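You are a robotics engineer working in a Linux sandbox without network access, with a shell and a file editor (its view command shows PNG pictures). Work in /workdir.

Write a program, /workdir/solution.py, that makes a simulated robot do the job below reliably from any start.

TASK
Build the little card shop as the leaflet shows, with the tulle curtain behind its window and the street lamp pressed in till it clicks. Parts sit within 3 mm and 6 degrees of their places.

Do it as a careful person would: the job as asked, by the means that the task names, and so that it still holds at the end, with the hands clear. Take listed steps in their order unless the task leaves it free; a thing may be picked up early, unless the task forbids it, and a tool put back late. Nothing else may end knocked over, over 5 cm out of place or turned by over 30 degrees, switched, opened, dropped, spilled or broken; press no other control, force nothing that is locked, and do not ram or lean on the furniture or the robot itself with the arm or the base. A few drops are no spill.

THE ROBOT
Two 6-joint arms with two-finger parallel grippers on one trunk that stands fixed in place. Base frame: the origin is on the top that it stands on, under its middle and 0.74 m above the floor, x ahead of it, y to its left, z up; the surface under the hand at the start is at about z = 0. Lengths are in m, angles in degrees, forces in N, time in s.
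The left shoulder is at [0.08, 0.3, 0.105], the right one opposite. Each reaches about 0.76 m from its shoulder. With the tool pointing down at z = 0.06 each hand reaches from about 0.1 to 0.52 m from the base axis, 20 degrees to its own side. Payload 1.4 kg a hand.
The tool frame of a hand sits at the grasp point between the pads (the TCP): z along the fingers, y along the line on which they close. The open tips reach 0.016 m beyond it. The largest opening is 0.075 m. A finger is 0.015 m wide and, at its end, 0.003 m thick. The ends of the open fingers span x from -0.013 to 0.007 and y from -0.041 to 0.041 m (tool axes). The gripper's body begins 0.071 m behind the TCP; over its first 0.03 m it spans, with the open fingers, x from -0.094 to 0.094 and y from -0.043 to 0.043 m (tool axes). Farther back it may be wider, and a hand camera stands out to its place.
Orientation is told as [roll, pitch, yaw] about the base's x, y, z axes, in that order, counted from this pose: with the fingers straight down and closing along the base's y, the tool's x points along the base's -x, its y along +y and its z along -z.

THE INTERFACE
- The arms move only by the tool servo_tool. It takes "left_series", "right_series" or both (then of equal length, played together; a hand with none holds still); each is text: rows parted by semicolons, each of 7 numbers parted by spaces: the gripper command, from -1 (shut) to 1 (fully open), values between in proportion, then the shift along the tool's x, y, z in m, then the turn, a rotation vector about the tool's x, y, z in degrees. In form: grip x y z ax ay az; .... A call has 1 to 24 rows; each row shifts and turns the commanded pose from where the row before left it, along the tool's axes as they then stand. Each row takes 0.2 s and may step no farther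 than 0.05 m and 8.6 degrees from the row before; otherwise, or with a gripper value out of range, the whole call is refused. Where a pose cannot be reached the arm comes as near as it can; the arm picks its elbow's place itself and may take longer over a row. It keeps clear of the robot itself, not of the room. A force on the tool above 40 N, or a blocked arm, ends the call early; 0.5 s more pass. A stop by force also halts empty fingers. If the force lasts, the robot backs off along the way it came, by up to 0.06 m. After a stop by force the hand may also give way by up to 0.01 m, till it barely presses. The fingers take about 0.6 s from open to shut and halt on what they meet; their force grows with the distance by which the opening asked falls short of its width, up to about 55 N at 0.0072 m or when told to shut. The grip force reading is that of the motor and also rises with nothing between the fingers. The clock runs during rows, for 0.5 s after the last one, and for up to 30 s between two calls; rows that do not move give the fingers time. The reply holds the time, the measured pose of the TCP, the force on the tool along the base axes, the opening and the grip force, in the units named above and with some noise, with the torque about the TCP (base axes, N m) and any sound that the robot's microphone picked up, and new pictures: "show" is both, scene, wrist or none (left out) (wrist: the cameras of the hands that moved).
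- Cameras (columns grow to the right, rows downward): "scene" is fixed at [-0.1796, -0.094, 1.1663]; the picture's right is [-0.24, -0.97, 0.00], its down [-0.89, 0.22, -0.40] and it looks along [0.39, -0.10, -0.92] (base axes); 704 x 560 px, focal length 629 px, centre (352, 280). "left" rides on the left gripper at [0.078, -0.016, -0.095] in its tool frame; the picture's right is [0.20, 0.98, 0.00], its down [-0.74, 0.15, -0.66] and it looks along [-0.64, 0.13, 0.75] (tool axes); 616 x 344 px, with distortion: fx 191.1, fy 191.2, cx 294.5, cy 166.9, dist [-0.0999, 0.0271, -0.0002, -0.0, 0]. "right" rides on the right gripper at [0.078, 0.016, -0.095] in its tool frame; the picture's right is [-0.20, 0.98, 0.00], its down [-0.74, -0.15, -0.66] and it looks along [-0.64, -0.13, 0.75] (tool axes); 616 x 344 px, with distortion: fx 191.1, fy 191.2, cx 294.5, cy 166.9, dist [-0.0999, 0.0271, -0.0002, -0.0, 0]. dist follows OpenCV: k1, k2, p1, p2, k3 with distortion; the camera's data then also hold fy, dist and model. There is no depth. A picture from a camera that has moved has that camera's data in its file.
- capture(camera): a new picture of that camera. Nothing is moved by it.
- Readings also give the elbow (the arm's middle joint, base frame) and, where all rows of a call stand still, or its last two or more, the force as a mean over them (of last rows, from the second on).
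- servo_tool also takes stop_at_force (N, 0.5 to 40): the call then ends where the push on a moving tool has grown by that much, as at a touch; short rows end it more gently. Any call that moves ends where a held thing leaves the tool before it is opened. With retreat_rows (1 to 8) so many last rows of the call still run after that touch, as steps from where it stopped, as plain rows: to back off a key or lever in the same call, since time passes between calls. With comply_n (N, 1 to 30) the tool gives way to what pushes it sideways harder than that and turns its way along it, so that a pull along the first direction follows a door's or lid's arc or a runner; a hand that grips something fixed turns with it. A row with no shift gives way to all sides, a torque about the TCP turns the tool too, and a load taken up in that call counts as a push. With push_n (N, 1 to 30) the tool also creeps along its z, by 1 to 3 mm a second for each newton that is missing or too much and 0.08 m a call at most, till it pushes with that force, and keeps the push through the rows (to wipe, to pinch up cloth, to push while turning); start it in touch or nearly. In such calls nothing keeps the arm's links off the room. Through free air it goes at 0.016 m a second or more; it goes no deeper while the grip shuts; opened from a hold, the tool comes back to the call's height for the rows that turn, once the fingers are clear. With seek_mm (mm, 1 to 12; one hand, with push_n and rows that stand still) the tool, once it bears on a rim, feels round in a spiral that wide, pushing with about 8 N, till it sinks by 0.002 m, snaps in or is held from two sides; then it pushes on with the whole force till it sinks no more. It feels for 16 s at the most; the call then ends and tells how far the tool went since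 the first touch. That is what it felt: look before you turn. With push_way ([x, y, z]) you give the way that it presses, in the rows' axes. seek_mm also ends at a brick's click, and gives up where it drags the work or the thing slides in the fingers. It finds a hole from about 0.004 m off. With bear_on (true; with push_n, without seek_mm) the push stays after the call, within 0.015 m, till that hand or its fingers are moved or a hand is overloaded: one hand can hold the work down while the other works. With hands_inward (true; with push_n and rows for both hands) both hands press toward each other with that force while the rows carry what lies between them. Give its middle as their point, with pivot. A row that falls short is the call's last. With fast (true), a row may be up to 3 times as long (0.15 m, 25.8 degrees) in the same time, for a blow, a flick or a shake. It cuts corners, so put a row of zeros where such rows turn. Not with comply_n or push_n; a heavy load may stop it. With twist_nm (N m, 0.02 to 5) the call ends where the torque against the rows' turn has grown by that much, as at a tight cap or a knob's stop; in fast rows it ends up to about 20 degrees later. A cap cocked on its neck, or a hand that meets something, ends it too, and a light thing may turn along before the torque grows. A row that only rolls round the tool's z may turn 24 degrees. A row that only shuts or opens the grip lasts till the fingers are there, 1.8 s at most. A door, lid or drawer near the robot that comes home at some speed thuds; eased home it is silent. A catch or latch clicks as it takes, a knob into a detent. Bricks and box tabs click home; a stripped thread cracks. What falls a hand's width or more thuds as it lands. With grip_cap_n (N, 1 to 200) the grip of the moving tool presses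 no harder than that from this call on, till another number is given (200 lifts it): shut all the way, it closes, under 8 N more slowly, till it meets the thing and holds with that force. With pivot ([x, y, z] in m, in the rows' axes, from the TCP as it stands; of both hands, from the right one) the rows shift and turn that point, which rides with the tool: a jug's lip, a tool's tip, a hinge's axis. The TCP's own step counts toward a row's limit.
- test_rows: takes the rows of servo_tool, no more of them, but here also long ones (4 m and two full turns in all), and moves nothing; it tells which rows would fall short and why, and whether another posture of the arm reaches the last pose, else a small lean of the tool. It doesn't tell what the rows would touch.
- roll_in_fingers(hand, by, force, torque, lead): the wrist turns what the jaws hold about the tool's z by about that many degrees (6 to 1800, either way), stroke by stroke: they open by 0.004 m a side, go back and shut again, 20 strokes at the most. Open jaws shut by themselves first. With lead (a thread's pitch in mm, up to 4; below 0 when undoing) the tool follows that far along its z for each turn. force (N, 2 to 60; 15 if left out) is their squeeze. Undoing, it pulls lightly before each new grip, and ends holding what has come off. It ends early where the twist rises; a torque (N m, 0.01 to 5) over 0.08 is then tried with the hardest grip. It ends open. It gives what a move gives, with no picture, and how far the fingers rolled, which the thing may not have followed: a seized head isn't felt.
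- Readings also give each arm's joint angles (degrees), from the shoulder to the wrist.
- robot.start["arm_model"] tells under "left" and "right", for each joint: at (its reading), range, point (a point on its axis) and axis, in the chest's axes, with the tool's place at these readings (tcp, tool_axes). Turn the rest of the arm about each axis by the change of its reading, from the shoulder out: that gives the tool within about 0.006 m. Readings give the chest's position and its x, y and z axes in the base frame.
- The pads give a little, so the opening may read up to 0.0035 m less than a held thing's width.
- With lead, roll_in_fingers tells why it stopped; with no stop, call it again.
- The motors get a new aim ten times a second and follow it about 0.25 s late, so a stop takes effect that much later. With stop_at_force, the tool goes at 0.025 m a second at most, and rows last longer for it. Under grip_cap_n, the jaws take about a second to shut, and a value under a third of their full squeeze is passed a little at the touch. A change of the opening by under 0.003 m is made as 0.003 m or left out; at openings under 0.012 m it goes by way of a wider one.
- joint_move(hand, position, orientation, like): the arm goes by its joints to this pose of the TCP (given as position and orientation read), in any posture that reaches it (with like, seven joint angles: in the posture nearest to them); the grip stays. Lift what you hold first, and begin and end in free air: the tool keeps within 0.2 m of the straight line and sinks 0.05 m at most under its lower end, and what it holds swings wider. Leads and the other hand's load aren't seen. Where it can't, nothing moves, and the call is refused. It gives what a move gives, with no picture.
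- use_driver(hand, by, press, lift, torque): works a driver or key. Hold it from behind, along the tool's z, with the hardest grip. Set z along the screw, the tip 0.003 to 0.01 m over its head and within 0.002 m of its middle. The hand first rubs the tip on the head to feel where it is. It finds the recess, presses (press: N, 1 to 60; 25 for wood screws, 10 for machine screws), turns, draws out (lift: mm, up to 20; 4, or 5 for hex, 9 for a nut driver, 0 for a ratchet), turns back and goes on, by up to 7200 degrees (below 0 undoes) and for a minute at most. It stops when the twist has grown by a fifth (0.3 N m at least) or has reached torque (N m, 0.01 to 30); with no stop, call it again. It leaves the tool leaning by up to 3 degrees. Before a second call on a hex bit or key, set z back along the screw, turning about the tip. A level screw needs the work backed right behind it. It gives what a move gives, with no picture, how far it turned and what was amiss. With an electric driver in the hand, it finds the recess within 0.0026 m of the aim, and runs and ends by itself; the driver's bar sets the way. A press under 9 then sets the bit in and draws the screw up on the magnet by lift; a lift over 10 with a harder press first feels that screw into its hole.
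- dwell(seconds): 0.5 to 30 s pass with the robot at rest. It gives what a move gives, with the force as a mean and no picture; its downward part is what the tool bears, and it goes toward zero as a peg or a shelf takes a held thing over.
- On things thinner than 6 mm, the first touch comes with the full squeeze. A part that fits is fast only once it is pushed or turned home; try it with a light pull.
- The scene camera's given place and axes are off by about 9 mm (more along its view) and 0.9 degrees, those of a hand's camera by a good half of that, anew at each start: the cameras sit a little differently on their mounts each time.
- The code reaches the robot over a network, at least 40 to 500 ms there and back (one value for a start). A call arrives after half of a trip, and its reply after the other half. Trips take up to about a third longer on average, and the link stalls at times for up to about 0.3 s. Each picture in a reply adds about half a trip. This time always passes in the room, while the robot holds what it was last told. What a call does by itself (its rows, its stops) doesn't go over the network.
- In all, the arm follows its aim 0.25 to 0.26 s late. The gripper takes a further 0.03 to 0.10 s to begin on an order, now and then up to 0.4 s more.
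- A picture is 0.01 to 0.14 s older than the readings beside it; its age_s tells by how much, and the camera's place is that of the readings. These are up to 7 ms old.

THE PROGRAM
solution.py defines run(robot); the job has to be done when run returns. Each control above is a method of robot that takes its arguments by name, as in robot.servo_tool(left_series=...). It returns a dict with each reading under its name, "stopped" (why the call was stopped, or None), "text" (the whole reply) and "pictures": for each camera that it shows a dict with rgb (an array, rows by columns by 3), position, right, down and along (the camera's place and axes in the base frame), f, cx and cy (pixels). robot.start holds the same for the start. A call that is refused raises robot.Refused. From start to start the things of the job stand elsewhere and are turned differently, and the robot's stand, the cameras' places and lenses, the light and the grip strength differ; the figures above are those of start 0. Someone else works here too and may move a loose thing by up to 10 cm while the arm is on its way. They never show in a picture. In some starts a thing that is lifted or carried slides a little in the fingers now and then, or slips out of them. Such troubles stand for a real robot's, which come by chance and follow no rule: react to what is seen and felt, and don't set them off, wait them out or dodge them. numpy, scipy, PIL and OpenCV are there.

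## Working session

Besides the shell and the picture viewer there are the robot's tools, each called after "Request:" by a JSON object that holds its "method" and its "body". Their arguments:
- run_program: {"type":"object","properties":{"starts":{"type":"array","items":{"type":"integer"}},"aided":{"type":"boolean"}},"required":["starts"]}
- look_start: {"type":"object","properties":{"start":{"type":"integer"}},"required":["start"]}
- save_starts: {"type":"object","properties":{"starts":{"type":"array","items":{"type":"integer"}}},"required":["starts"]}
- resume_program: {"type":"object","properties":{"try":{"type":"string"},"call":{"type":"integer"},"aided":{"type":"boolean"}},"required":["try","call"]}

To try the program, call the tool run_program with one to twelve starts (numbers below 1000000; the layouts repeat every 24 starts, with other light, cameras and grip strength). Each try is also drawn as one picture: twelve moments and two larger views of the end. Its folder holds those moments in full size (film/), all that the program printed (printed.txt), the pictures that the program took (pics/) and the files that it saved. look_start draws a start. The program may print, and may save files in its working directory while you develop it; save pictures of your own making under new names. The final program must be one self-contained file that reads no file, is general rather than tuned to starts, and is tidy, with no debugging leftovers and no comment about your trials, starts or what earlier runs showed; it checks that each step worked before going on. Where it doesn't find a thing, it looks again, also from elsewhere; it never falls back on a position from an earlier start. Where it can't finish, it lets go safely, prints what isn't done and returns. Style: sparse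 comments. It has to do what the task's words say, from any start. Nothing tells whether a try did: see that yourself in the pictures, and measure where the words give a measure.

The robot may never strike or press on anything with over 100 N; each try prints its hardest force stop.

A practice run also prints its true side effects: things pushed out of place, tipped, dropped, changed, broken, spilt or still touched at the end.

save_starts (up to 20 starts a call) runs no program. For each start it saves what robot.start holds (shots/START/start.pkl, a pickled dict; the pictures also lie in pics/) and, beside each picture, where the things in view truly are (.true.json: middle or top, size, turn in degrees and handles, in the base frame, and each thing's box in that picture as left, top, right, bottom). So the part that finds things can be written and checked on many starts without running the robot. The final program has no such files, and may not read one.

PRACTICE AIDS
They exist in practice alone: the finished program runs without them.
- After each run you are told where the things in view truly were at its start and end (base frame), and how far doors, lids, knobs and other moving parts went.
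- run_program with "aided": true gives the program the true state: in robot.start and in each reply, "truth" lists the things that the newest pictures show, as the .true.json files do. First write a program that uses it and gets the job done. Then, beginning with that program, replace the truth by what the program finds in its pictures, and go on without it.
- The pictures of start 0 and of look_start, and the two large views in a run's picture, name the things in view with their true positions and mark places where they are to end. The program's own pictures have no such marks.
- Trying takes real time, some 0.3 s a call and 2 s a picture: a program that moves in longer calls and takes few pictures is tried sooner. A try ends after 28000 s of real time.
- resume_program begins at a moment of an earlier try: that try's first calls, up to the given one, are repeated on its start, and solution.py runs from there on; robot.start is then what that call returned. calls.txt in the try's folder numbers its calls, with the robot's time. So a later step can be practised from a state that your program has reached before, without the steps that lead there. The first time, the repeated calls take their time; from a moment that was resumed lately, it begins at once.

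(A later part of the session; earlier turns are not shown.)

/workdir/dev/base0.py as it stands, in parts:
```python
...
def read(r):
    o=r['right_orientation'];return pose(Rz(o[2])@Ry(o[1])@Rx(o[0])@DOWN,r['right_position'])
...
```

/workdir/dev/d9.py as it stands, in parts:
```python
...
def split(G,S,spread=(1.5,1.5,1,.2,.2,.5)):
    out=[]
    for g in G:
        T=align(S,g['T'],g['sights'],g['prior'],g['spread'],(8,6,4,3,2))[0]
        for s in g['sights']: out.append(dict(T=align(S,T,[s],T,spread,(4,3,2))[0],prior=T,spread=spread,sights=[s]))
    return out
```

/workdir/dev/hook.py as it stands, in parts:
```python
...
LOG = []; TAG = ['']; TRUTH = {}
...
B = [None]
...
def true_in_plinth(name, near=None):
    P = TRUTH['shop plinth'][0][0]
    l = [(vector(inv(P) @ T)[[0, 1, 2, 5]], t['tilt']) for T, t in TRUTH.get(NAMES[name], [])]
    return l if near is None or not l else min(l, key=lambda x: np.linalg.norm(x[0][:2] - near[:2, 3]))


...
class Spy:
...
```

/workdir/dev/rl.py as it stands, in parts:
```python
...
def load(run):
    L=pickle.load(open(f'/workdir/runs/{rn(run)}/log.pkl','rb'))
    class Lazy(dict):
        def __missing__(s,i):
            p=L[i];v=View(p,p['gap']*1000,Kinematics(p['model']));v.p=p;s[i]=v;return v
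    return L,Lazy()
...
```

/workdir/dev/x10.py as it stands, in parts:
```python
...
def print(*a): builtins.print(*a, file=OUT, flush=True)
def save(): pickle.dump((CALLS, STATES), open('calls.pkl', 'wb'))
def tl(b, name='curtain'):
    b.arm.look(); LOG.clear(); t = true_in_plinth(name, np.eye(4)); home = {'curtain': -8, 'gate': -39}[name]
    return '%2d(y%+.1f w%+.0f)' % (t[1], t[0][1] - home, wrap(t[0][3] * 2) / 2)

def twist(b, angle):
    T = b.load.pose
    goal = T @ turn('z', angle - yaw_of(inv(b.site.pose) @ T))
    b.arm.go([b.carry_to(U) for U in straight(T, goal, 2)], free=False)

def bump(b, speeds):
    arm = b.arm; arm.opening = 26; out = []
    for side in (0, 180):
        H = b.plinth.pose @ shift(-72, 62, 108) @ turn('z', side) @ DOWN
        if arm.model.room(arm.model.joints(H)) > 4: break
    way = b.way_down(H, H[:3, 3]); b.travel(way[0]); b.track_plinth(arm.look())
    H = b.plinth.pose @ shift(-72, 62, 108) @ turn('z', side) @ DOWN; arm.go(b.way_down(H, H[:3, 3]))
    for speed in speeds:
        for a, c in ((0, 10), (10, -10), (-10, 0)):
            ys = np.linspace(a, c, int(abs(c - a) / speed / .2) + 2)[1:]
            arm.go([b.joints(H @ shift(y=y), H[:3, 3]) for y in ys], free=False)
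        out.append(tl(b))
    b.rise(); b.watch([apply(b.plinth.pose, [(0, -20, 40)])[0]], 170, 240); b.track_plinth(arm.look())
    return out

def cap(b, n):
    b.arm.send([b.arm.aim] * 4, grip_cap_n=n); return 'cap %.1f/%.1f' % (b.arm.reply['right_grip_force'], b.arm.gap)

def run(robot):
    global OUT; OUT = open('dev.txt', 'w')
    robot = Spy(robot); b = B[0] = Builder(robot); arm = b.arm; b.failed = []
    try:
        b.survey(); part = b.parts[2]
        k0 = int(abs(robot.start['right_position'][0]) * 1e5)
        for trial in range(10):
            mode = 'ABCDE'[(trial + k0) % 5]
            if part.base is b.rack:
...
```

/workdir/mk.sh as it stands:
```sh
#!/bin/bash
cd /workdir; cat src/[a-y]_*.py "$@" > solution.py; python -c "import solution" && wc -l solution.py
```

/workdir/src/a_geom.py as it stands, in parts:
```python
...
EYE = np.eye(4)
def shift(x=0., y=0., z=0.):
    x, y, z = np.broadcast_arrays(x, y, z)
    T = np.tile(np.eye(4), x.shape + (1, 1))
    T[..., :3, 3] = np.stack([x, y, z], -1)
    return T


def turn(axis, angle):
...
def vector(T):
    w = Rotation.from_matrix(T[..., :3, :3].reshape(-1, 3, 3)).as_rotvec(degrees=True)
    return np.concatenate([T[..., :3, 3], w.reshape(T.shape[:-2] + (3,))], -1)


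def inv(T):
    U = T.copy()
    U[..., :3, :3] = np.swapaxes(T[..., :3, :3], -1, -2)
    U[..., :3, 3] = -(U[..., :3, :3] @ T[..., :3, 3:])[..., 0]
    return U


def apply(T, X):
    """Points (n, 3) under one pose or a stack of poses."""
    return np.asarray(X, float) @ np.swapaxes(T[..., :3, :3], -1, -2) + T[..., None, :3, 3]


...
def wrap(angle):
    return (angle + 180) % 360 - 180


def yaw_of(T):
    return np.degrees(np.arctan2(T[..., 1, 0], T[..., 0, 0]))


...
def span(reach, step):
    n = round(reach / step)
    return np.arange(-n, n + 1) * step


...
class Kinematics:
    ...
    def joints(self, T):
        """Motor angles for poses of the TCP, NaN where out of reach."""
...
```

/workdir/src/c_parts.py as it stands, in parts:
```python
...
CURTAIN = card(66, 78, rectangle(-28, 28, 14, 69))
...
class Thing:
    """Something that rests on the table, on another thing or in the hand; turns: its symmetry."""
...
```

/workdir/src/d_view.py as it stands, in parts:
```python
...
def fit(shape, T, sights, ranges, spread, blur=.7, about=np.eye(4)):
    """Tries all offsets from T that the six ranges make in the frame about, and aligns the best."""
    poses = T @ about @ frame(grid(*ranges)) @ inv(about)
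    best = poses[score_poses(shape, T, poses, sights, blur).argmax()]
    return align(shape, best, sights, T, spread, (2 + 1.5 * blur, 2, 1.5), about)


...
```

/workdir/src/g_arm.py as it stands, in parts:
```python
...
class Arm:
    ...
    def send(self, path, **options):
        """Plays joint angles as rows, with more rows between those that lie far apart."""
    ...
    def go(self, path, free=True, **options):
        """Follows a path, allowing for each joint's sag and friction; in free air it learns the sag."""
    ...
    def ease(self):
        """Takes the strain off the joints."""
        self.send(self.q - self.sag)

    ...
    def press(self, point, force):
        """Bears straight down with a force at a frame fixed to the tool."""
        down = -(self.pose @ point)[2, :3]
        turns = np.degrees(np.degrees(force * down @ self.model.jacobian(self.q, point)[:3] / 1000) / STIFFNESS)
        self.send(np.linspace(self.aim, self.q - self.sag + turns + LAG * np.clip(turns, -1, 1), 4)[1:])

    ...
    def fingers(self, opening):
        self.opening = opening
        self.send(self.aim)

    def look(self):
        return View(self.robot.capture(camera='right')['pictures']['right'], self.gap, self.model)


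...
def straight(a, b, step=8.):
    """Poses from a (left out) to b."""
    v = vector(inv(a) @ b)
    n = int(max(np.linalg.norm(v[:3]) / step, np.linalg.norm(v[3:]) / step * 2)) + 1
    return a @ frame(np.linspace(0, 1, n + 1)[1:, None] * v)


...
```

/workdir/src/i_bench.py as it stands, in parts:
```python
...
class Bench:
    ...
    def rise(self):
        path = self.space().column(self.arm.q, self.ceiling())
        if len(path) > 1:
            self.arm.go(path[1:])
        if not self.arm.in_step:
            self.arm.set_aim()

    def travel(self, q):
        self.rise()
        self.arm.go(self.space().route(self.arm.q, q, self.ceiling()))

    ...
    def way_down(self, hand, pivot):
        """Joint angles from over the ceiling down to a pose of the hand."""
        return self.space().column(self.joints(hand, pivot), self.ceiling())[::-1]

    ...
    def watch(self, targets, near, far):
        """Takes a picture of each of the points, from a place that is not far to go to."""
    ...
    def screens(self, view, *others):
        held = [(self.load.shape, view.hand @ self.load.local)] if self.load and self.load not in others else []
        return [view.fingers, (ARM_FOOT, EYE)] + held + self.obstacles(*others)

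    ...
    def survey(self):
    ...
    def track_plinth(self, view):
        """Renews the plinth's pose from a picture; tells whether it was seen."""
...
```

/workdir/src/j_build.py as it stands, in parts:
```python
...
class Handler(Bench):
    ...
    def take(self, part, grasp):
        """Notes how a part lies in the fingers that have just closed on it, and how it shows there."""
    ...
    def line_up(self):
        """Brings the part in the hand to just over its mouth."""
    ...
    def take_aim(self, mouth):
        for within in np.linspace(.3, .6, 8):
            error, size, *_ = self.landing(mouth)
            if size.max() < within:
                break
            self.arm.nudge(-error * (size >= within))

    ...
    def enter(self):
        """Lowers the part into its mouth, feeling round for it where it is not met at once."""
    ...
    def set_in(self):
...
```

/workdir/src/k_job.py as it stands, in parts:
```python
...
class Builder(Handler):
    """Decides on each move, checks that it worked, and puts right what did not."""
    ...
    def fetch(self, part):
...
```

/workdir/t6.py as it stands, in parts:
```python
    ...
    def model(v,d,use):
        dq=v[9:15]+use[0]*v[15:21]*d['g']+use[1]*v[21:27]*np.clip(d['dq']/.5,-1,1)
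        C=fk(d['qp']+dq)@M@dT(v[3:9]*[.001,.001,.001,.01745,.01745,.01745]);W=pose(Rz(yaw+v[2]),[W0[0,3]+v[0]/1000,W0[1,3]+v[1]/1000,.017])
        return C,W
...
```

```bash
cd /workdir && python - <<'EOF'
s=open('dev/x10.py').read()
i=s.index('def run(robot)')
s=s[:i]+'''def wait(b, n): b.arm.send([b.arm.aim] * n)

def run(robot):
    global OUT; OUT = open('dev.txt', 'w')
    robot = Spy(robot); b = B[0] = Builder(robot); arm = b.arm; b.failed = []
    try:
        b.survey(); part = b.parts[2]
        k0 = int(abs(robot.start['right_position'][0]) * 1e5)
        for trial in range(16):
            mode = 'FGHJ'[(trial + k0) % 4]
            if part.base is b.rack:
                b.fetch(part); loc = part.local; b.line_up()
            else:
                g = inv(loc); H = part.pose @ g; arm.opening = 40
                b.travel(b.way_down(H, H[:3, 3])[0]); b.track_plinth(arm.look()); H = part.pose @ g
                arm.go(b.way_down(H, H[:3, 3])); arm.fingers(0); arm.ease()
                b.take(part, g)
                arm.go(arm.model.joints(straight(arm.pose, shift(z=18) @ arm.pose, 4)))
            n0 = COUNT[0]; b.enter(); n = COUNT[0] - n0; arm.press(part.local, 6); c = ''; P0 = TRUTH['shop plinth'][0][0]
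            if mode == 'F': twist(b, 5); arm.ease(); arm.ease()
            if mode == 'G': twist(b, 5); arm.ease(); arm.ease(); c = cap(b, 1)
            if mode == 'H': arm.ease(); arm.ease()
            if mode == 'J': twist(b, 5)
            r = vector(inv(b.site.pose) @ part.pose); t0 = tl(b)
            arm.fingers(6.5); wait(b, 3); c += ' gap %.1f' % arm.gap; t1 = tl(b)
            if mode == 'H':
                twist(b, 14); t1 += '>' + tl(b); twist(b, 0); t1 += '>' + tl(b)
            arm.fingers(14); b.load, part.base, part.local = None, b.site.host, b.site.local
            arm.send(arm.aim, grip_cap_n=200); b.rise(); t2 = tl(b)
            print(mode, 'calls', n, c, r[[1, 3, 5]].round(1), 'pl %.0f' % yaw_of(inv(P0) @ TRUTH['shop plinth'][0][0]), t0, t1, t2, 'BUMP', *(bump(b, (25,)) if int(t2[:2]) < 5 else ()))
    except Exception:
        import traceback; print('CRASH', traceback.format_exc()[-200:])
    finally:
        save(); OUT.close()
'''
s=s.replace("b.rise(); b.watch([apply(b.plinth.pose, [(0, -20, 40)])[0]], 170, 240); b.track_plinth(arm.look())","b.rise()")
open('dev/x11.py','w').write(s)
EOF
./mk.sh dev/hook.py dev/x11.py
```

```text
1924 solution.py
```

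Request:
{"method": "run_program", "body": {"starts": [1,6,9,16], "aided": true}}

```text
start 1: the program ran to its end; ended at 376 s after 201 calls; force stops 0; side effects: cs curtain is still touched; picture: runs/028_start1/film.png
truly, at the start (base frame, m): shop plinth middle [0.328, -0.378, 0.051], turned -7.0 degrees; striped rear wall middle [0.435, -0.175, 0.048], turned -90.0 degrees; short side wall middle [0.267, -0.215, 0.048], turned -90.0 degrees; short side wall middle [0.323, -0.135, 0.048], turned -90.0 degrees; shop front wall middle [0.379, -0.175, 0.048], turned -90.0 degrees; tulle curtain middle [0.211, -0.215, 0.045], turned -90.0 degrees; arched gate middle [0.21, -0.125, 0.04], turned -90.0 degrees; little dress form middle [0.085, -0.629, 0.035], turned -158.0 degrees; little shop counter middle [0.104, -0.511, 0.017], turned 31.0 degrees; little rose pot middle [0.164, -0.466, 0.016], turned -161.0 degrees; little rose pot middle [0.152, -0.688, 0.016], turned 151.0 degrees; lattice roof middle [0.307, -0.584, 0.023], turned -94.0 degrees; roof sign middle [0.266, -0.13, 0.024], turned -90.0 degrees; brick chimney middle [0.372, -0.759, 0.017], turned -132.0 degrees; little street lamp middle [0.235, -0.758, 0.038], turned 58.0 degrees; blue house page middle [0.37, 0.245, 0.005], turned -92.0 degrees
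truly, at the end (base frame, m): shop plinth middle [0.328, -0.378, 0.051], turned -6.0 degrees; striped rear wall middle [0.435, -0.175, 0.048], turned -90.0 degrees; short side wall middle [0.267, -0.215, 0.048], turned -90.0 degrees; short side wall middle [0.323, -0.135, 0.048], turned -90.0 degrees; shop front wall middle [0.379, -0.175, 0.048], turned -90.0 degrees; tulle curtain middle [0.354, -0.388, 0.047], turned 175.0 degrees; arched gate middle [0.21, -0.125, 0.04], turned -90.0 degrees; little dress form middle [0.085, -0.629, 0.035], turned -158.0 degrees; little shop counter middle [0.104, -0.511, 0.017], turned 31.0 degrees; little rose pot middle [0.164, -0.466, 0.016], turned -161.0 degrees; little rose pot middle [0.152, -0.688, 0.016], turned 151.0 degrees; lattice roof middle [0.307, -0.584, 0.023], turned -94.0 degrees; roof sign middle [0.266, -0.13, 0.024], turned -90.0 degrees; brick chimney middle [0.372, -0.759, 0.017], turned -132.0 degrees; little street lamp middle [0.235, -0.758, 0.038], turned 58.0 degrees; blue house page middle [0.37, 0.245, 0.005], turned -92.0 degrees

start 6: the program ran to its end; ended at 353 s after 191 calls; force stops 0; side effects: cs curtain is still touched; picture: runs/028_start6/film.png
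truly, at the start (base frame, m): shop plinth middle [0.285, -0.32, 0.051], turned -90.0 degrees; striped rear wall middle [0.414, -0.07, 0.048], turned -86.0 degrees; short side wall middle [0.249, -0.122, 0.048], turned -86.0 degrees; short side wall middle [0.299, -0.038, 0.048], turned -86.0 degrees; shop front wall middle [0.358, -0.074, 0.048], turned -86.0 degrees; tulle curtain middle [0.193, -0.125, 0.045], turned -86.0 degrees; arched gate middle [0.185, -0.036, 0.04], turned -86.0 degrees; little dress form middle [0.417, -0.288, 0.035], turned 30.0 degrees; little shop counter middle [0.154, -0.274, 0.017], turned 148.0 degrees; little rose pot middle [0.344, -0.517, 0.016], turned 39.0 degrees; little rose pot middle [0.286, -0.51, 0.016], turned -66.0 degrees; lattice roof middle [0.382, -0.674, 0.023], turned 83.0 degrees; roof sign middle [0.242, -0.037, 0.024], turned -86.0 degrees; brick chimney middle [0.136, -0.518, 0.017], turned 112.0 degrees; little street lamp middle [0.246, -0.641, 0.038], turned 111.0 degrees; blue house page middle [0.37, 0.345, 0.005], turned -92.0 degrees
truly, at the end (base frame, m): shop plinth middle [0.284, -0.32, 0.051], turned -88.0 degrees; striped rear wall middle [0.414, -0.07, 0.048], turned -86.0 degrees; short side wall middle [0.249, -0.122, 0.048], turned -86.0 degrees; short side wall middle [0.299, -0.038, 0.048], turned -86.0 degrees; shop front wall middle [0.358, -0.074, 0.048], turned -86.0 degrees; tulle curtain middle [0.276, -0.346, 0.047], turned -87.0 degrees; arched gate middle [0.185, -0.036, 0.04], turned -86.0 degrees; little dress form middle [0.417, -0.288, 0.035], turned 30.0 degrees; little shop counter middle [0.154, -0.274, 0.017], turned 148.0 degrees; little rose pot middle [0.344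, -0.517, 0.016], turned 39.0 degrees; little rose pot middle [0.286, -0.51, 0.016], turned -66.0 degrees; lattice roof middle [0.382, -0.674, 0.023], turned 83.0 degrees; roof sign middle [0.242, -0.037, 0.024], turned -86.0 degrees; brick chimney middle [0.136, -0.518, 0.017], turned 112.0 degrees; little street lamp middle [0.246, -0.641, 0.038], turned 111.0 degrees; blue house page middle [0.37, 0.345, 0.005], turned -92.0 degrees

start 9: the program ran to its end; ended at 302 s after 161 calls; force stops 0; side effects: cs curtain is still touched; picture: runs/028_start9/film.png
truly, at the start (base frame, m): shop plinth middle [0.214, -0.43, 0.051], turned 85.0 degrees; striped rear wall middle [0.422, -0.192, 0.048], turned -83.0 degrees; short side wall middle [0.26, -0.251, 0.048], turned -83.0 degrees; short side wall middle [0.306, -0.165, 0.048], turned -83.0 degrees; shop front wall middle [0.367, -0.199, 0.048], turned -83.0 degrees; tulle curtain middle [0.204, -0.258, 0.045], turned -83.0 degrees; arched gate middle [0.193, -0.168, 0.04], turned -83.0 degrees; little dress form middle [0.432, -0.353, 0.035], turned 96.0 degrees; little shop counter middle [0.253, -0.611, 0.017], turned 20.0 degrees; little rose pot middle [0.388, -0.504, 0.016], turned 126.0 degrees; little rose pot middle [0.193, -0.672, 0.016], turned -58.0 degrees; lattice roof middle [0.377, -0.656, 0.023], turned 96.0 degrees; roof sign middle [0.249, -0.167, 0.024], turned -83.0 degrees; brick chimney middle [0.106, -0.619, 0.017], turned 105.0 degrees; little street lamp middle [0.237, -0.72, 0.038], turned 117.0 degrees; blue house page middle [0.37, 0.245, 0.005], turned -92.0 degrees
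truly, at the end (base frame, m): shop plinth middle [0.214, -0.43, 0.051], turned 85.0 degrees; striped rear wall middle [0.422, -0.193, 0.048], turned -84.0 degrees; short side wall middle [0.258, -0.251, 0.048], turned -84.0 degrees; short side wall middle [0.306, -0.165, 0.048], turned -84.0 degrees; shop front wall middle [0.367, -0.199, 0.048], turned -84.0 degrees; tulle curtain middle [0.224, -0.404, 0.051], turned 87.0 degrees; arched gate middle [0.192, -0.168, 0.04], turned -84.0 degrees; little dress form middle [0.432, -0.353, 0.035], turned 96.0 degrees; little shop counter middle [0.253, -0.611, 0.017], turned 20.0 degrees; little rose pot middle [0.388, -0.504, 0.016], turned 126.0 degrees; little rose pot middle [0.193, -0.672, 0.016], turned -58.0 degrees; lattice roof middle [0.377, -0.656, 0.023], turned 96.0 degrees; roof sign middle [0.249, -0.167, 0.024], turned -84.0 degrees; brick chimney middle [0.106, -0.619, 0.017], turned 105.0 degrees; little street lamp middle [0.237, -0.72, 0.038], turned 117.0 degrees; blue house page middle [0.37, 0.245, 0.005], turned -92.0 degrees

start 16: the program ran to its end; ended at 329 s after 194 calls; force stops 0; side effects: cs curtain is still touched; picture: runs/028_start16/film.png
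truly, at the start (base frame, m): shop plinth middle [0.332, -0.299, 0.051], turned -14.0 degrees; striped rear wall middle [0.422, -0.092, 0.048], turned -95.0 degrees; short side wall middle [0.251, -0.117, 0.048], turned -95.0 degrees; short side wall middle [0.314, -0.043, 0.048], turned -95.0 degrees; shop front wall middle [0.366, -0.087, 0.048], turned -95.0 degrees; tulle curtain middle [0.195, -0.113, 0.045], turned -95.0 degrees; arched gate middle [0.202, -0.023, 0.04], turned -95.0 degrees; little dress form middle [0.101, -0.535, 0.035], turned 69.0 degrees; little shop counter middle [0.161, -0.373, 0.017], turned -172.0 degrees; little rose pot middle [0.217, -0.511, 0.016], turned 149.0 degrees; little rose pot middle [0.039, -0.577, 0.016], turned 21.0 degrees; lattice roof middle [0.394, -0.521, 0.023], turned -85.0 degrees; roof sign middle [0.257, -0.033, 0.024], turned -95.0 degrees; brick chimney middle [0.037, -0.47, 0.017], turned 79.0 degrees; little street lamp middle [0.372, -0.637, 0.038], turned 81.0 degrees; blue house page middle [0.37, 0.345, 0.005], turned -92.0 degrees
truly, at the end (base frame, m): shop plinth middle [0.332, -0.299, 0.051], turned -12.0 degrees; striped rear wall middle [0.422, -0.092, 0.048], turned -95.0 degrees; short side wall middle [0.251, -0.117, 0.048], turned -95.0 degrees; short side wall middle [0.314, -0.043, 0.048], turned -95.0 degrees; shop front wall middle [0.366, -0.087, 0.048], turned -95.0 degrees; tulle curtain middle [0.355, -0.312, 0.047], turned 169.0 degrees; arched gate middle [0.202, -0.023, 0.04], turned -95.0 degrees; little dress form middle [0.101, -0.535, 0.035], turned 69.0 degrees; little rose pot middle [0.217, -0.511, 0.016], turned 149.0 degrees; little rose pot middle [0.039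, -0.577, 0.016], turned 21.0 degrees; lattice roof middle [0.394, -0.521, 0.023], turned -85.0 degrees; roof sign middle [0.257, -0.033, 0.024], turned -95.0 degrees; brick chimney middle [0.037, -0.47, 0.017], turned 79.0 degrees; little street lamp middle [0.372, -0.637, 0.038], turned 81.0 degrees; blue house page middle [0.37, 0.345, 0.005], turned -92.0 degrees; brass thumb nut middle [0.27, 0.18, 0.006], turned 90.0 degrees
```

```bash
cd /workdir; cat runs/028_start*/dev.txt | grep -v '!!' | sed 's/calls //; s/  */ /g' | sort | cut -c1-200
```

```text
 raise Trouble(self.reply['stopped'])
 raise Trouble(self.reply['stopped'])
 raise Trouble(self.reply['stopped'])
 raise Trouble(self.reply['stopped'])
<run_path>.Trouble: stopped in row 3 (right hand): the held thing left the tool; the commanded pose is now the measured one
<run_path>.Trouble: stopped in row 4 (right hand): the held thing left the tool; the commanded pose is now the measured one
<run_path>.Trouble: stopped in row 5 (right hand): the held thing left the tool; the commanded pose is now the measured one
<run_path>.Trouble: stopped in row 5 (right hand): the held thing left the tool; the commanded pose is now the measured one
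CRASH e "solution.py", line 947, in send
CRASH e "solution.py", line 947, in send
CRASH e "solution.py", line 947, in send
CRASH e "solution.py", line 947, in send
F 10 gap 6.3 [-1.5 -0.4 1.7] pl 0 0(y+0.1 w+1) 1(y-0.9 w+1) 1(y-0.9 w+1) BUMP 0(y+0.1 w+1)
F 14 gap 6.4 [-0.1 0.3 2.2] pl 1 1(y-0.5 w+1) 1(y-0.5 w+1) 11(y+6.5 w+0) BUMP
F 6 gap 6.5 [-0.7 -0.4 1.5] pl 1 0(y+0.5 w+1) 1(y-0.5 w+0) 1(y-0.5 w+0) BUMP 11(y-7.7 w+0)
G 8 cap 4.7/2.9 gap 6.8 [ 0.3 -0.3 2. ] pl 1 0(y+0.1 w+1) 1(y+1.0 w+0) 1(y+1.0 w+0) BUMP 11(y+7.1 w+0)
G 8 cap 5.3/2.7 gap 6.9 [-0.8 -0.1 1.2] pl 1 0(y-0.4 w+1) 0(y-0.3 w+1) 0(y-0.3 w+1) BUMP 0(y-0.3 w+0)
G 9 cap 4.7/3.0 gap 6.0 [0.3 0. 2.2] pl 1 0(y+0.1 w+1) 0(y+1.1 w+1) 11(y+7.1 w+0) BUMP
```

```bash
cd /workdir && python - <<'EOF'
s=open('dev/x11.py').read()
i=s.index('def run(robot)')
s=s[:i]+'''def lean(b, part):
    v = b.arm.look(); LOG.clear(); t = true_in_plinth('curtain', np.eye(4)); S = b.site.pose
    T, sup = fit(part.shape, S, [(v, EYE, b.screens(v, part))], (0, span(1, .5), 0, span(12, .5), 0, 0), (.5, .6, .3, 8, .3, 1), .7, shift(z=4))
    top = apply(inv(S) @ T, [(0, 0, 78)])[0]
    return '%2d(%+.1f w%+.0f)' % (t[1], top[1], wrap(t[0][3] * 2) / 2)

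def turn_to(b, hand, angle, step=2):
    arm = b.arm; P = shift(*apply(hand, [(-5, 0, 0)])[0]); goal = P @ turn('z', angle) @ inv(P) @ hand
    with contextlib.suppress(Trouble):
        arm.go([b.joints(U, U[:3, 3]) for U in straight(arm.pose, goal, step)], free=False)

def run(robot):
    global OUT; OUT = open('dev.txt', 'w')
    robot = Spy(robot); b = B[0] = Builder(robot); arm = b.arm; b.failed = []
    try:
        b.survey(); part = b.parts[2]
        b.fetch(part); loc = part.local; b.set_in(); g = inv(loc); g[:3, 3] = np.sign(g[0, 3]) * 18, 0, 77
        k0 = int(abs(robot.start['right_position'][0]) * 1e5)
        for trial in range(24):
            mode = ['W3', 'W6', 'V', 'Wc3'][(trial + k0) % 4]
            H = part.pose @ g; arm.opening = 40
            b.travel(b.way_down(H, H[:3, 3])[0]); b.track_plinth(arm.look()); H = part.pose @ g
            arm.go(b.way_down(H, H[:3, 3])); b.track_plinth(arm.look()); P0 = TRUTH['shop plinth'][0][0]
            psi = {'W3': 2, 'W6': 5, 'V': 0, 'Wc3': 2}[mode]
            at = b.site.pose @ turn('z', 1.3) @ shift(*g[:3, 3]) @ turn('z', psi)
            virtual = Thing('v', CURTAIN); virtual.base = arm; virtual.local = inv(g) @ shift(*g[:3, 3]); b.load = virtual
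            b.take_aim(at); r = vector(inv(at) @ virtual.pose); b.load = None; arm.ease(); c = ''
            if mode == 'V':
                arm.fingers(6.5); wait(b, 2); hand = arm.pose; t0 = lean(b, part)
                turn_to(b, hand, 14); t0 += '>' + lean(b, part); turn_to(b, hand, 0); t0 += '>' + lean(b, part)
            else:
                arm.fingers(0); wait(b, 2)
                if 'c' in mode: c = cap(b, 1)
                t0 = lean(b, part)
            arm.fingers(14); t1 = lean(b, part)
            arm.send(arm.aim, grip_cap_n=200); b.rise(); t2 = tl(b)
            print(mode, c, r[[1, 3, 5]].round(1), 'pl %.0f' % yaw_of(inv(P0) @ TRUTH['shop plinth'][0][0]), t0, t1, t2[:2], 'BUMP', *([x[:2] for x in bump(b, (25,))] if int(t2[:2]) < 5 else ()))
    except Exception:
        import traceback; print('CRASH', traceback.format_exc()[-300:])
    finally:
        save(); OUT.close()
'''
open('dev/x12.py','w').write(s)
EOF
./mk.sh dev/hook.py dev/x12.py
```

```text
1933 solution.py
```

Request:
{"method": "run_program", "body": {"starts": [1,6,9], "aided": true}}

```text
start 1: the program ran to its end; ended at 969 s after 656 calls; force stops 0; side effects: none; picture: runs/029_start1/film.png
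truly, at the start (base frame, m): shop plinth middle [0.328, -0.378, 0.051], turned -7.0 degrees; striped rear wall middle [0.435, -0.175, 0.048], turned -90.0 degrees; short side wall middle [0.267, -0.215, 0.048], turned -90.0 degrees; short side wall middle [0.323, -0.135, 0.048], turned -90.0 degrees; shop front wall middle [0.379, -0.175, 0.048], turned -90.0 degrees; tulle curtain middle [0.211, -0.215, 0.045], turned -90.0 degrees; arched gate middle [0.21, -0.125, 0.04], turned -90.0 degrees; little dress form middle [0.085, -0.629, 0.035], turned -158.0 degrees; little shop counter middle [0.104, -0.511, 0.017], turned 31.0 degrees; little rose pot middle [0.164, -0.466, 0.016], turned -161.0 degrees; little rose pot middle [0.152, -0.688, 0.016], turned 151.0 degrees; lattice roof middle [0.307, -0.584, 0.023], turned -94.0 degrees; roof sign middle [0.266, -0.13, 0.024], turned -90.0 degrees; brick chimney middle [0.372, -0.759, 0.017], turned -132.0 degrees; little street lamp middle [0.235, -0.758, 0.038], turned 58.0 degrees; blue house page middle [0.37, 0.245, 0.005], turned -92.0 degrees
truly, at the end (base frame, m): shop plinth middle [0.327, -0.383, 0.051], turned 44.0 degrees; striped rear wall middle [0.432, -0.169, 0.048], turned -91.0 degrees; short side wall middle [0.264, -0.208, 0.048], turned -91.0 degrees; short side wall middle [0.317, -0.129, 0.048], turned -91.0 degrees; shop front wall middle [0.373, -0.169, 0.048], turned -90.0 degrees; tulle curtain middle [0.352, -0.371, 0.047], turned -135.0 degrees; arched gate middle [0.206, -0.118, 0.04], turned -91.0 degrees; little dress form middle [0.085, -0.629, 0.035], turned -158.0 degrees; little shop counter middle [0.104, -0.511, 0.017], turned 31.0 degrees; little rose pot middle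 [0.164, -0.466, 0.016], turned -161.0 degrees; little rose pot middle [0.152, -0.688, 0.016], turned 151.0 degrees; lattice roof middle [0.31, -0.595, 0.023], turned -95.0 degrees; roof sign middle [0.262, -0.124, 0.024], turned -91.0 degrees; brick chimney middle [0.372, -0.759, 0.017], turned -132.0 degrees; little street lamp middle [0.235, -0.758, 0.038], turned 58.0 degrees; blue house page middle [0.37, 0.245, 0.005], turned -92.0 degrees

start 6: the program ran to its end; ended at 600 s after 374 calls; force stops 0; side effects: cs curtain is still touched; picture: runs/029_start6/film.png
truly, at the start (base frame, m): shop plinth middle [0.285, -0.32, 0.051], turned -90.0 degrees; striped rear wall middle [0.414, -0.07, 0.048], turned -86.0 degrees; short side wall middle [0.249, -0.122, 0.048], turned -86.0 degrees; short side wall middle [0.299, -0.038, 0.048], turned -86.0 degrees; shop front wall middle [0.358, -0.074, 0.048], turned -86.0 degrees; tulle curtain middle [0.193, -0.125, 0.045], turned -86.0 degrees; arched gate middle [0.185, -0.036, 0.04], turned -86.0 degrees; little dress form middle [0.417, -0.288, 0.035], turned 30.0 degrees; little shop counter middle [0.154, -0.274, 0.017], turned 148.0 degrees; little rose pot middle [0.344, -0.517, 0.016], turned 39.0 degrees; little rose pot middle [0.286, -0.51, 0.016], turned -66.0 degrees; lattice roof middle [0.382, -0.674, 0.023], turned 83.0 degrees; roof sign middle [0.242, -0.037, 0.024], turned -86.0 degrees; brick chimney middle [0.136, -0.518, 0.017], turned 112.0 degrees; little street lamp middle [0.246, -0.641, 0.038], turned 111.0 degrees; blue house page middle [0.37, 0.345, 0.005], turned -92.0 degrees
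truly, at the end (base frame, m): shop plinth middle [0.275, -0.32, 0.051], turned -70.0 degrees; striped rear wall middle [0.414, -0.07, 0.048], turned -86.0 degrees; short side wall middle [0.249, -0.122, 0.048], turned -86.0 degrees; short side wall middle [0.299, -0.038, 0.048], turned -86.0 degrees; shop front wall middle [0.358, -0.074, 0.048], turned -86.0 degrees; tulle curtain middle [0.28, -0.346, 0.047], turned -70.0 degrees; arched gate middle [0.185, -0.036, 0.04], turned -86.0 degrees; little dress form middle [0.417, -0.288, 0.035], turned 30.0 degrees; little shop counter middle [0.151, -0.275, 0.017], turned 144.0 degrees; little rose pot middle [0.344, -0.517, 0.016], turned 39.0 degrees; little rose pot middle [0.286, -0.51, 0.016], turned -66.0 degrees; lattice roof middle [0.382, -0.674, 0.023], turned 83.0 degrees; roof sign middle [0.242, -0.037, 0.024], turned -86.0 degrees; brick chimney middle [0.136, -0.518, 0.017], turned 112.0 degrees; little street lamp middle [0.246, -0.641, 0.038], turned 111.0 degrees; blue house page middle [0.37, 0.345, 0.005], turned -92.0 degrees

start 9: the program ran to its end; ended at 976 s after 758 calls; force stops 0; side effects: none; picture: runs/029_start9/film.png
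truly, at the start (base frame, m): shop plinth middle [0.214, -0.43, 0.051], turned 85.0 degrees; striped rear wall middle [0.422, -0.192, 0.048], turned -83.0 degrees; short side wall middle [0.26, -0.251, 0.048], turned -83.0 degrees; short side wall middle [0.306, -0.165, 0.048], turned -83.0 degrees; shop front wall middle [0.367, -0.199, 0.048], turned -83.0 degrees; tulle curtain middle [0.204, -0.258, 0.045], turned -83.0 degrees; arched gate middle [0.193, -0.168, 0.04], turned -83.0 degrees; little dress form middle [0.432, -0.353, 0.035], turned 96.0 degrees; little shop counter middle [0.253, -0.611, 0.017], turned 20.0 degrees; little rose pot middle [0.388, -0.504, 0.016], turned 126.0 degrees; little rose pot middle [0.193, -0.672, 0.016], turned -58.0 degrees; lattice roof middle [0.377, -0.656, 0.023], turned 96.0 degrees; roof sign middle [0.249, -0.167, 0.024], turned -83.0 degrees; brick chimney middle [0.106, -0.619, 0.017], turned 105.0 degrees; little street lamp middle [0.237, -0.72, 0.038], turned 117.0 degrees; blue house page middle [0.37, 0.245, 0.005], turned -92.0 degrees
truly, at the end (base frame, m): shop plinth middle [0.224, -0.432, 0.051], turned 122.0 degrees; striped rear wall middle [0.422, -0.192, 0.048], turned -83.0 degrees; short side wall middle [0.26, -0.251, 0.048], turned -83.0 degrees; short side wall middle [0.306, -0.165, 0.048], turned -83.0 degrees; shop front wall middle [0.367, -0.199, 0.048], turned -83.0 degrees; tulle curtain middle [0.211, -0.409, 0.046], turned -58.0 degrees; arched gate middle [0.193, -0.168, 0.04], turned -83.0 degrees; little dress form middle [0.432, -0.353, 0.035], turned 96.0 degrees; little shop counter middle [0.253, -0.611, 0.017], turned 20.0 degrees; little rose pot middle [0.388,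 -0.504, 0.016], turned 126.0 degrees; little rose pot middle [0.193, -0.672, 0.016], turned -58.0 degrees; lattice roof middle [0.377, -0.656, 0.023], turned 96.0 degrees; roof sign middle [0.249, -0.167, 0.024], turned -83.0 degrees; brick chimney middle [0.106, -0.619, 0.017], turned 105.0 degrees; little street lamp middle [0.237, -0.72, 0.038], turned 117.0 degrees; blue house page middle [0.37, 0.245, 0.005], turned -92.0 degrees
```

```bash
cd /workdir; cat runs/029_start*/dev.txt | grep -v '!!' | sed 's/calls //; s/  */ /g' | sort -s -k1,1 | cut -c1-200
```

```text
 File "solution.py", line 1194, in rise
 File "solution.py", line 1071, in column
 path = self.space().column(self.arm.q, self.ceiling())
 raise NoWay('no way up for the hand')
 ~~~~~~^^
<run_path>.NoWay: no way up for the hand
CRASH 00); b.rise(); t2 = tl(b)
V [ 0.2 -0. -0.2] pl -0 2(-1.2 w+0)> 1(+1.2 w+1)> 2(-1.7 w+1) 5(-5.5 w+0) 11 BUMP
V [ 0.1 -0.1 -0.1] pl -0 2(-1.2 w+0)> 1(-1.2 w+1)> 2(-2.2 w+1) 5(-5.8 w+1) 11 BUMP
V [-0.1 -0.2 -0. ] pl -0 1(+1.9 w+0)> 0(-0.0 w+1)> 1(+0.5 w+1) 1(-1.1 w+1) 1 BUMP 11
V [ 0.5 -0.2 0. ] pl 0 2(-4.5 w+0)> 2(+0.4 w+1)> 2(-2.3 w+1) 5(-6.1 w+0) 11 BUMP
V [-0.3 -0.5 -0.2] pl -0 0(+0.7 w+0)> 1(-0.5 w+1)> 2(-0.6 w+1) 5(-5.5 w+1) 11 BUMP
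V [-0.3 -0.5 -0.1] pl -0 1(-3.4 w+1)> 1(-1.3 w+1)> 2(-1.9 w+1) 5(-5.7 w+1) 11 BUMP
V [-0.1 -0.5 -0. ] pl -0 2(+2.0 w+1)> 3(-3.3 w+1)> 1(-0.6 w+1) 4(-4.8 w+1) 11 BUMP
V [ 0.3 -0.6 0.2] pl 0 0(-3.2 w+1)> 2(+2.5 w+1)> 2(+2.5 w+1) 5(+6.5 w+1) 11 BUMP
V [ 0.2 -0.1 -0. ] pl 0 0(-0.1 w+1)> 0(+0.6 w+1)> 2(+1.9 w+1) 2(+2.2 w+1) 2 BUMP 11
V [ 0.1 -0.2 0. ] pl -0 0(+2.9 w+0)> 1(+0.4 w+1)> 2(+2.0 w+1) 5(+3.2 w+1) 11 BUMP
V [-0. -0.1 -0.2] pl 0 2(+2.7 w+0)> 1(+0.9 w+1)> 2(+2.2 w+1) 5(+3.3 w+0) 11 BUMP
V [-0.1 0.1 -0.1] pl -0 0(-0.7 w+0)> 1(+1.0 w+1)> 1(+1.0 w+1) 4(+2.3 w+1) 11 BUMP
V [-0.5 -0. 0. ] pl 0 1(+0.7 w+0)> 0(+0.1 w+0)> 1(+0.2 w+0) 3(-3.8 w+0) 11 BUMP
V [-0.3 -0. -0. ] pl -0 2(+2.8 w+0)> 0(+0.3 w+1)> 1(+0.3 w+1) 2(-3.8 w+0) 3 BUMP 11
W3 [-0.2 -0.1 -0.1] pl 1 1(-3.7 w+1) 1(-1.7 w+1) 1 BUMP 1
W3 [-0.2 -0.2 0.1] pl 2 0(-4.4 w+0) 4(+5.5 w+0) 11 BUMP
W3 [-0.1 -0.4 -0.1] pl 1 0(-0.6 w+1) 5(-2.9 w+0) 11 BUMP
W3 [-0.3 -0.3 0.1] pl 2 0(-3.9 w+1) 5(-2.7 w+0) 11 BUMP
W3 [-0.4 -0.8 -0.1] pl 1 0(+0.5 w+1) 5(+5.7 w+0) 11 BUMP
W3 [-0.1 -0.8 0.1] pl 0 0(+0.1 w+1) 5(+6.1 w+0) 4 BUMP 7
W3 [-0.2 -0.5 0.1] pl 2 0(-2.0 w+1) 1(+3.7 w+1) 1 BUMP 0
W3 [-0.7 -0.9 0. ] pl 1 0(-3.4 w+1) 0(-0.7 w+1) 0 BUMP 0
W3 [-0.6 -0.9 -0.2] pl 1 0(-1.6 w+0) 5(+6.0 w+0) 11 BUMP
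W3 [ 0.1 0.1 -0.1] pl -0 0(+0.4 w+1) 4(-5.4 w+0) 11 BUMP
W3 [ 0.1 0.2 -0.2] pl 2 0(+3.7 w+1) 1(-3.0 w+0) 1 BUMP 11
W3 [-0.4 0.1 0. ] pl 1 0(+4.2 w+1) 4(-5.4 w+1) 11 BUMP
W3 [-0.4 0.2 0.2] pl 2 0(+4.0 w+0) 1(+4.4 w+0) 1 BUMP 1
W3 [-0.5 -0. 0. ] pl 1 0(+5.1 w+0) 0(+5.8 w+0) 0 BUMP 0
W3 [ 0.3 0. -0.1] pl 1 1(+4.9 w+1) 1(-1.7 w+1) 1 BUMP 1
W6 [-0.4 -0.2 0. ] pl 6 1(-0.8 w+0) 4(-0.9 w+0) 11 BUMP
W6 [ 0.5 -0.3 0.1] pl 6 0(+0.7 w+0) 3(-0.1 w+0) 11 BUMP
W6 [-0. -0.4 0.1] pl 6 1(+0.4 w+0) 5(-4.3 w+0) 11 BUMP
W6 [-0.1 -0.7 0.2] pl 4 0(-2.0 w+1) 4(-0.1 w+0) 11 BUMP
W6 [ 0.3 -0.8 -0.1] pl 6 0(-1.0 w+0) 1(-1.7 w+0) 1 BUMP 1
W6 [ 0.2 -0.9 0.1] pl 5 1(-1.1 w+1) 1(-1.1 w+1) 1 BUMP 1
W6 [-0.4 -1.7 -0.1] pl 5 1(-2.9 w+1) 5(+5.1 w+1) 11 BUMP
W6 [-0.2 -1.4 0.2] pl 5 1(-3.4 w+1) 5(+5.2 w+0) 11 BUMP
W6 [ 4.2 -0.5 -0.9] pl 3 0(+5.9 w+1) 3(+1.3 w+1) 11 BUMP
W6 [-0.1 0.3 0.3] pl 4 0(+1.2 w+1) 2(+2.8 w+1) 2 BUMP 11
W6 [-0. 0.3 0.2] pl 6 0(+1.1 w-1) 0(+2.0 w-1) 0 BUMP 11
W6 [-0.5 -0.1 -0. ] pl 3 0(+1.1 w+1) 4(+1.6 w+1) 11 BUMP
W6 [-0.1 0.1 0.1] pl 2 0(+2.0 w+0) 4(-5.3 w+0) 11 BUMP
W6 [-0.3 -0. 0.2] pl 5 0(-0.1 w+0) 4(+1.3 w+0) 11 BUMP
W6 [-0.4 0. 0.2] pl 4 0(+0.3 w+1) 2(+0.9 w+1) 2 BUMP 11
Wc3 cap 5.7/3.0 [ 0.4 -0.1 -0.2] pl 2 0(-3.8 w+0) 4(-2.5 w+0) 11 BUMP
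Wc3 cap 5.8/2.7 [-0.6 -0.3 -0.2] pl 3 0(-3.7 w+0) 4(-6.8 w+0) 4 BUMP 11
Wc3 cap 5.2/3.0 [-0.2 -0.4 0.2] pl 2 0(+0.2 w+1) 5(-2.6 w+0) 11 BUMP
Wc3 cap 5.7/2.7 [-0.4 -0.2 0. ] pl 1 0(-0.5 w+1) 0(-1.9 w+1) 0 BUMP 11
Wc3 cap 4.9/3.0 [-0.2 -0.8 0.3] pl 2 1(+0.0 w+1) 1(-4.2 w+0) 1 BUMP 11
Wc3 cap 5.5/3.0 [-0.4 -0.7 0. ] pl 2 0(+0.2 w+1) 0(-0.9 w+1) 0 BUMP 0
Wc3 cap 4.8/3.0 [-0.4 -1.2 0.5] pl 2 1(+1.3 w+0) 1(-2.3 w+0) 1 BUMP 1
Wc3 cap 5.2/3.0 [-0.8 -0.9 -0.2] pl 3 1(+0.8 w+0) 1(-6.0 w+0) 0 BUMP 0
Wc3 cap 4.7/3.0 [-0.4 0.1 -0.1] pl 1 0(+4.3 w+1) 0(+5.7 w+1) 0 BUMP 0
Wc3 cap 4.8/3.0 [-0.3 -0. 0.3] pl 1 0(+4.6 w+1) 5(+2.7 w+0) 4 BUMP 11
Wc3 cap 5.1/2.6 [-0.3 0.2 0.2] pl 2 0(+4.0 w+1) 0(+3.6 w+1) 0 BUMP 11
Wc3 cap 5.1/2.6 [-0.2 0. 0. ] pl 1 0(+4.5 w+1) 0(+4.0 w+1) 0 BUMP 0
Wc3 cap 4.8/3.0 [-0.5 0. 0. ] pl 0 0(+4.5 w+1) 0(+5.4 w+1) 0 BUMP 0
Wc3 cap 5.2/3.0 [0.1 0. 0.2] pl -0 0(+1.0 w+1) 1(+5.6 w+1) 0 BUMP 0
```

```bash
cd /workdir && for s in 1 6 7 8 9 16; do echo "start $s"; grep -E '^[A-E] ' runs/027_start$s/dev.txt | sed -E 's/calls [0-9]+ //; s/cap [0-9.]+\/[0-9.]+//g; s/  +/ /g; s/BUMP.*//' | awk '{print}' | grep -E ' 11\(| 4\(' ; done; pip list 2>/dev/null | wc -l; pip list 2>/dev/null | tr -s ' ' | tr '\n' ';'
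```

```text
start 1
A [-0.2 0.1 -0. ] plinth 0 0(y-0.9 w+0) 4(y+2.1 w+0) 11(y+6.2 w+0) 
B [-1.1 0.2 1.5] plinth 1 1(y+0.1 w+1) 4(y-1.9 w+0) 11(y-5.8 w+0) 
E [-1.4 -0.2 2.3] plinth -0 0(y+0.2 w+1) 4(y+2.2 w+1) 11(y+6.2 w+0) 
start 6
E [-1.1 -0.2 3.5] plinth 0 0(y+0.1 w+1) 4(y+3.1 w+0) 11(y+7.1 w+0) 
C [-1.8 -0.7 4.1] plinth 0 0(y-0.4 w+1) 3(y-2.4 w+0) 11(y-7.4 w+0) 
E [-0.8 -0. 2.6] plinth 0 0(y+0.6 w+1) 4(y-2.4 w+0) 11(y-6.4 w+0) 
start 7
C [-1.1 0.5 3.6] plinth 1 1(y+0.5 w+0) 5(y+2.5 w+0) 11(y+6.5 w+0) 
A [0.5 0.1 0.2] plinth -0 0(y-0.5 w+0) 4(y+1.5 w+0) 11(y+6.5 w+0) 
D [-1.2 -0.1 4.4] plinth 0 0(y+0.1 w+1) 3(y+2.1 w+1) 11(y+7.1 w+0) 
start 8
A [ 0. 0.1 -0.1] plinth -0 0(y+0.7 w+0) 4(y-2.3 w+0) 11(y-6.4 w+0) 
start 9
C [-0.4 0.1 4. ] plinth 0 1(y-0.7 w+1) 3(y+2.3 w+0) 11(y+6.3 w+0) 
D [-0.8 0. 4.5] plinth 0 7(y-0.3 w+1) 5(y-2.8 w+0) 11(y-6.8 w+0) 
start 16
E [-1.3 -0.6 2.9] plinth 0 0(y+0.3 w+1) 4(y-2.9 w+0) 11(y-6.8 w+0) 
A [ 1.3 -0.1 0. ] plinth 0 0(y-0.7 w+0) 4(y-2.9 w+0) 4(y-2.9 w+0) 
D [-1.7 -0.1 4.2] plinth -0 1(y+0.2 w+1) 4(y-2.8 w+0) 4(y-2.8 w+0) 
0
```

```bash
cd /workdir/dev && cat > /tmp/c3.py <<'EOF'
import pickle,glob,itertools
for f in sorted(glob.glob('/workdir/runs/0[12]*/log.pkl')):
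    try: L=pickle.load(open(f,'rb'))
    except Exception as e: continue
    out=[]
    for p in L:
        t=[t for t in p.get('truth') or [] if t['name']=='tulle curtain']
        if t and t[0]['foot_top_z'][0]>.007 and t[0]['foot_top_z'][1]<.0875 and p['tag'] not in('survey','counter','dress form'): out.append((p['tag'],t[0]['tilt']))
    if out: print(f.split('/')[3],' '.join(k.replace(' ','')[:6]+':'+''.join('%x'%min(x[1],15) for x in g) for k,g in itertools.groupby(out,key=lambda x:x[0]))[:260])
    del L
EOF
python /tmp/c3.py
```

```text
012_start7 curtai:b rearwa:bbbbbbbbb leftwa:bbbbbbbbb rightw:bbbbbbbbb gate:bbbbbbbbb frontw:bbbbbbbb
013_start7 held:0 open:4 wait:4444
015_start7 held:0 pushed:2 after:2 open3.:2 open6.:2 open9.:2 open13:3 open18:2 open24:5 open30:d
016_start7 open3.:0 open6.:1 open9.:2 open13:4 open18:6 open13:4 open9.:2 open6.:2 open3.:0 open6.:0 open9.:2 open13:3
017_start7 held:0 twist:00 back:0 open13:3 open18:5 up:b wait:bbb
018_start7 front:7 loose:9 middle:2 rear:014 open9.:4 wait:4 open12:4 wait:4 open16:4 wait:4 open20:5 wait:5 up:5 wait:55
019_start0 curtai:1 rearwa:11111110 leftwa:00000000 rightw:00000000 gate:00000000 frontw:0000000000000
019_start7 curtai:2 rearwa:2222222222222
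021_start0 curtai:b rearwa:bbbbbbbbb leftwa:bbbbbbbbb rightw:bbbbbbbbb gate:bbbbbbbbb frontw:bbbbbbbbb leftpo:bbbbbbbbb rightp:bbbbbbbbb lamp:bbbbbbbbbb roof:bbbbbbbbbbbbbbbbbbbbbbbb chimne:bbbbbbbbb sign:bbbbbbbbb
021_start1 curtai:2 rearwa:222222222 leftwa:222222222 rightw:222222222 gate:222222222 frontw:222222222 leftpo:222222222 rightp:222222222 lamp:222222222 roof:2222222222233 chimne:33333
021_start7 curtai:5 rearwa:555555555 leftwa:55555555b rightw:bbbbbbbbb gate:bbbbbbbbb frontw:bbbbbbbbb leftpo:bbbbbbbbb rightp:bbbbbbbbbb lamp:bbbbbbbbb roof:bbbbbbb
022_start1 afterc:bb rearwa:bbbbbbbb afterr:bb leftwa:bbbbbbb afterl:bb rightw:bbbbbbb afterr:bb gate:bbbbbbb afterg:bb frontw:bbbbbbb afterf:bb leftpo:bbbbbbbbbbb afterl:bb rightp:bbbbbbb afterr:bb lamp:bbbbbbb afterl:bb roof:bbbbbbbb afterr:bb chimne:bbbbbbb afterc:bb 
022_start10 afterc:bb rearwa:bbbbbbb afterr:bb leftwa:bbbbbbb afterl:bb rightw:bbbbbbb afterr:bb gate:bbbbbbbb afterg:bb frontw:bbbbbbb afterf:bb leftpo:bbbbbbb afterl:bb rightp:bbbbbbb afterr:bb lamp:bbbbbbbb afterl:bb roof:bbbbbbbb afterr:bb chimne:bbbbbbb afterc:bb sig
022_start11 afterc:bb rearwa:bbbbbbbbb afterr:bb leftwa:bbbbbbb afterl:bb rightw:bbbbbbb afterr:bb gate:bbbbbbb afterg:bb frontw:bbbbbbbbbbbbbb afterf:bd leftpo:ccccccccccccccccccccc afterl:cc rightp:ccccccc afterr:cc lamp:ccccccccc afterl:cc roof:ccccccefffffffffffffffff
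022_start3 afterc:bb rearwa:bbbbbbb afterr:bb leftwa:bbbbbbb afterl:bb rightw:bbbbbbb afterr:bb gate:bbbbbbb afterg:bb frontw:bbbbbbb afterf:bb leftpo:bbbbbbb afterl:bb rightp:bbbbbbb afterr:bb lamp:bbbbbbbbbb afterl:bb roof:bbbbbbbbbbbbb afterr:bb chimne:bbbbbbb afterc:
022_start5 afterc:bb rearwa:bbbbbbb afterr:bb leftwa:bbbbbbb afterl:bb rightw:bbbbbbb afterr:bb gate:bbbbbbb afterg:bb frontw:bbbbbbb afterf:bb leftpo:bbbbbbb afterl:bb rightp:bbbbbbb afterr:bb lamp:bbbbbbbb afterl:bb roof:bbbbbbbb afterr:bb chimne:bbbbbbbb afterc:bb sig
022_start7 afterc:22 rearwa:2222222 afterr:22 leftwa:2222222 afterl:22 rightw:2222222 afterr:22 gate:2222222 afterg:22 frontw:2222222 afterf:22 leftpo:2222222 afterl:22 rightp:2222222 afterr:22 lamp:2222222 afterl:22 roof:22222222 afterr:22 chimne:2222222 afterc:22 sign:
022_start8 afterc:bb rearwa:bbbbbbb afterr:bb leftwa:bbbbbbb afterl:bb rightw:bbbbbbb afterr:bb gate:bbbbbbb afterg:bb frontw:bbbbbbb afterf:bb leftpo:bbbbbbb afterl:bb rightp:bbbbbbb afterr:bb lamp:bbbbbbbbbbbbbbbbbbbb afterl:bb roof:bbbbbbbb afterr:bb chimne:bbbbbbb af
026_start16 curtai:bbbbbbbbbbba444 rearwa:4444444b leftwa:bbbbbbbb rightw:bbbbbbbbb gate:bbbbbbbbbb curtai:bbbbbbbbbbb111 gate:111111111 frontw:111111111
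026_start21 curtai:111 rearwa:11111111 leftwa:11111111 rightw:11111111 gate:1111111222 curtai:22 gate:22 frontw:22222222222222b leftpo:bbbbbbbbbbbbbbbbb rightp:bbbbbbbbbbbbbb lamp:bbbbbbbbb curtai:bbbbbbbbb
026_start4 curtai:111 rearwa:11111110 leftwa:00000000 rightw:00000000 gate:0000000000000000000000000000000000000000000000000000000000000000000000000000000000
026_start6 curtai:bbbbbbbbbbbbbbbbbbbbbbbb000 rearwa:00000000 leftwa:00000000 rightw:00000000 gate:0000000000 curtai:000 gate:00 frontw:00000000 leftpo:00000000 rightp:00000000 lamp:00000000000000000000000000000000000000000000000000000000000000000000000000
026_start9 curtai:bbbbbbbbbbbabbbbbbbbbbbb111 rearwa:11111110 leftwa:00000000 rightw:00000
```

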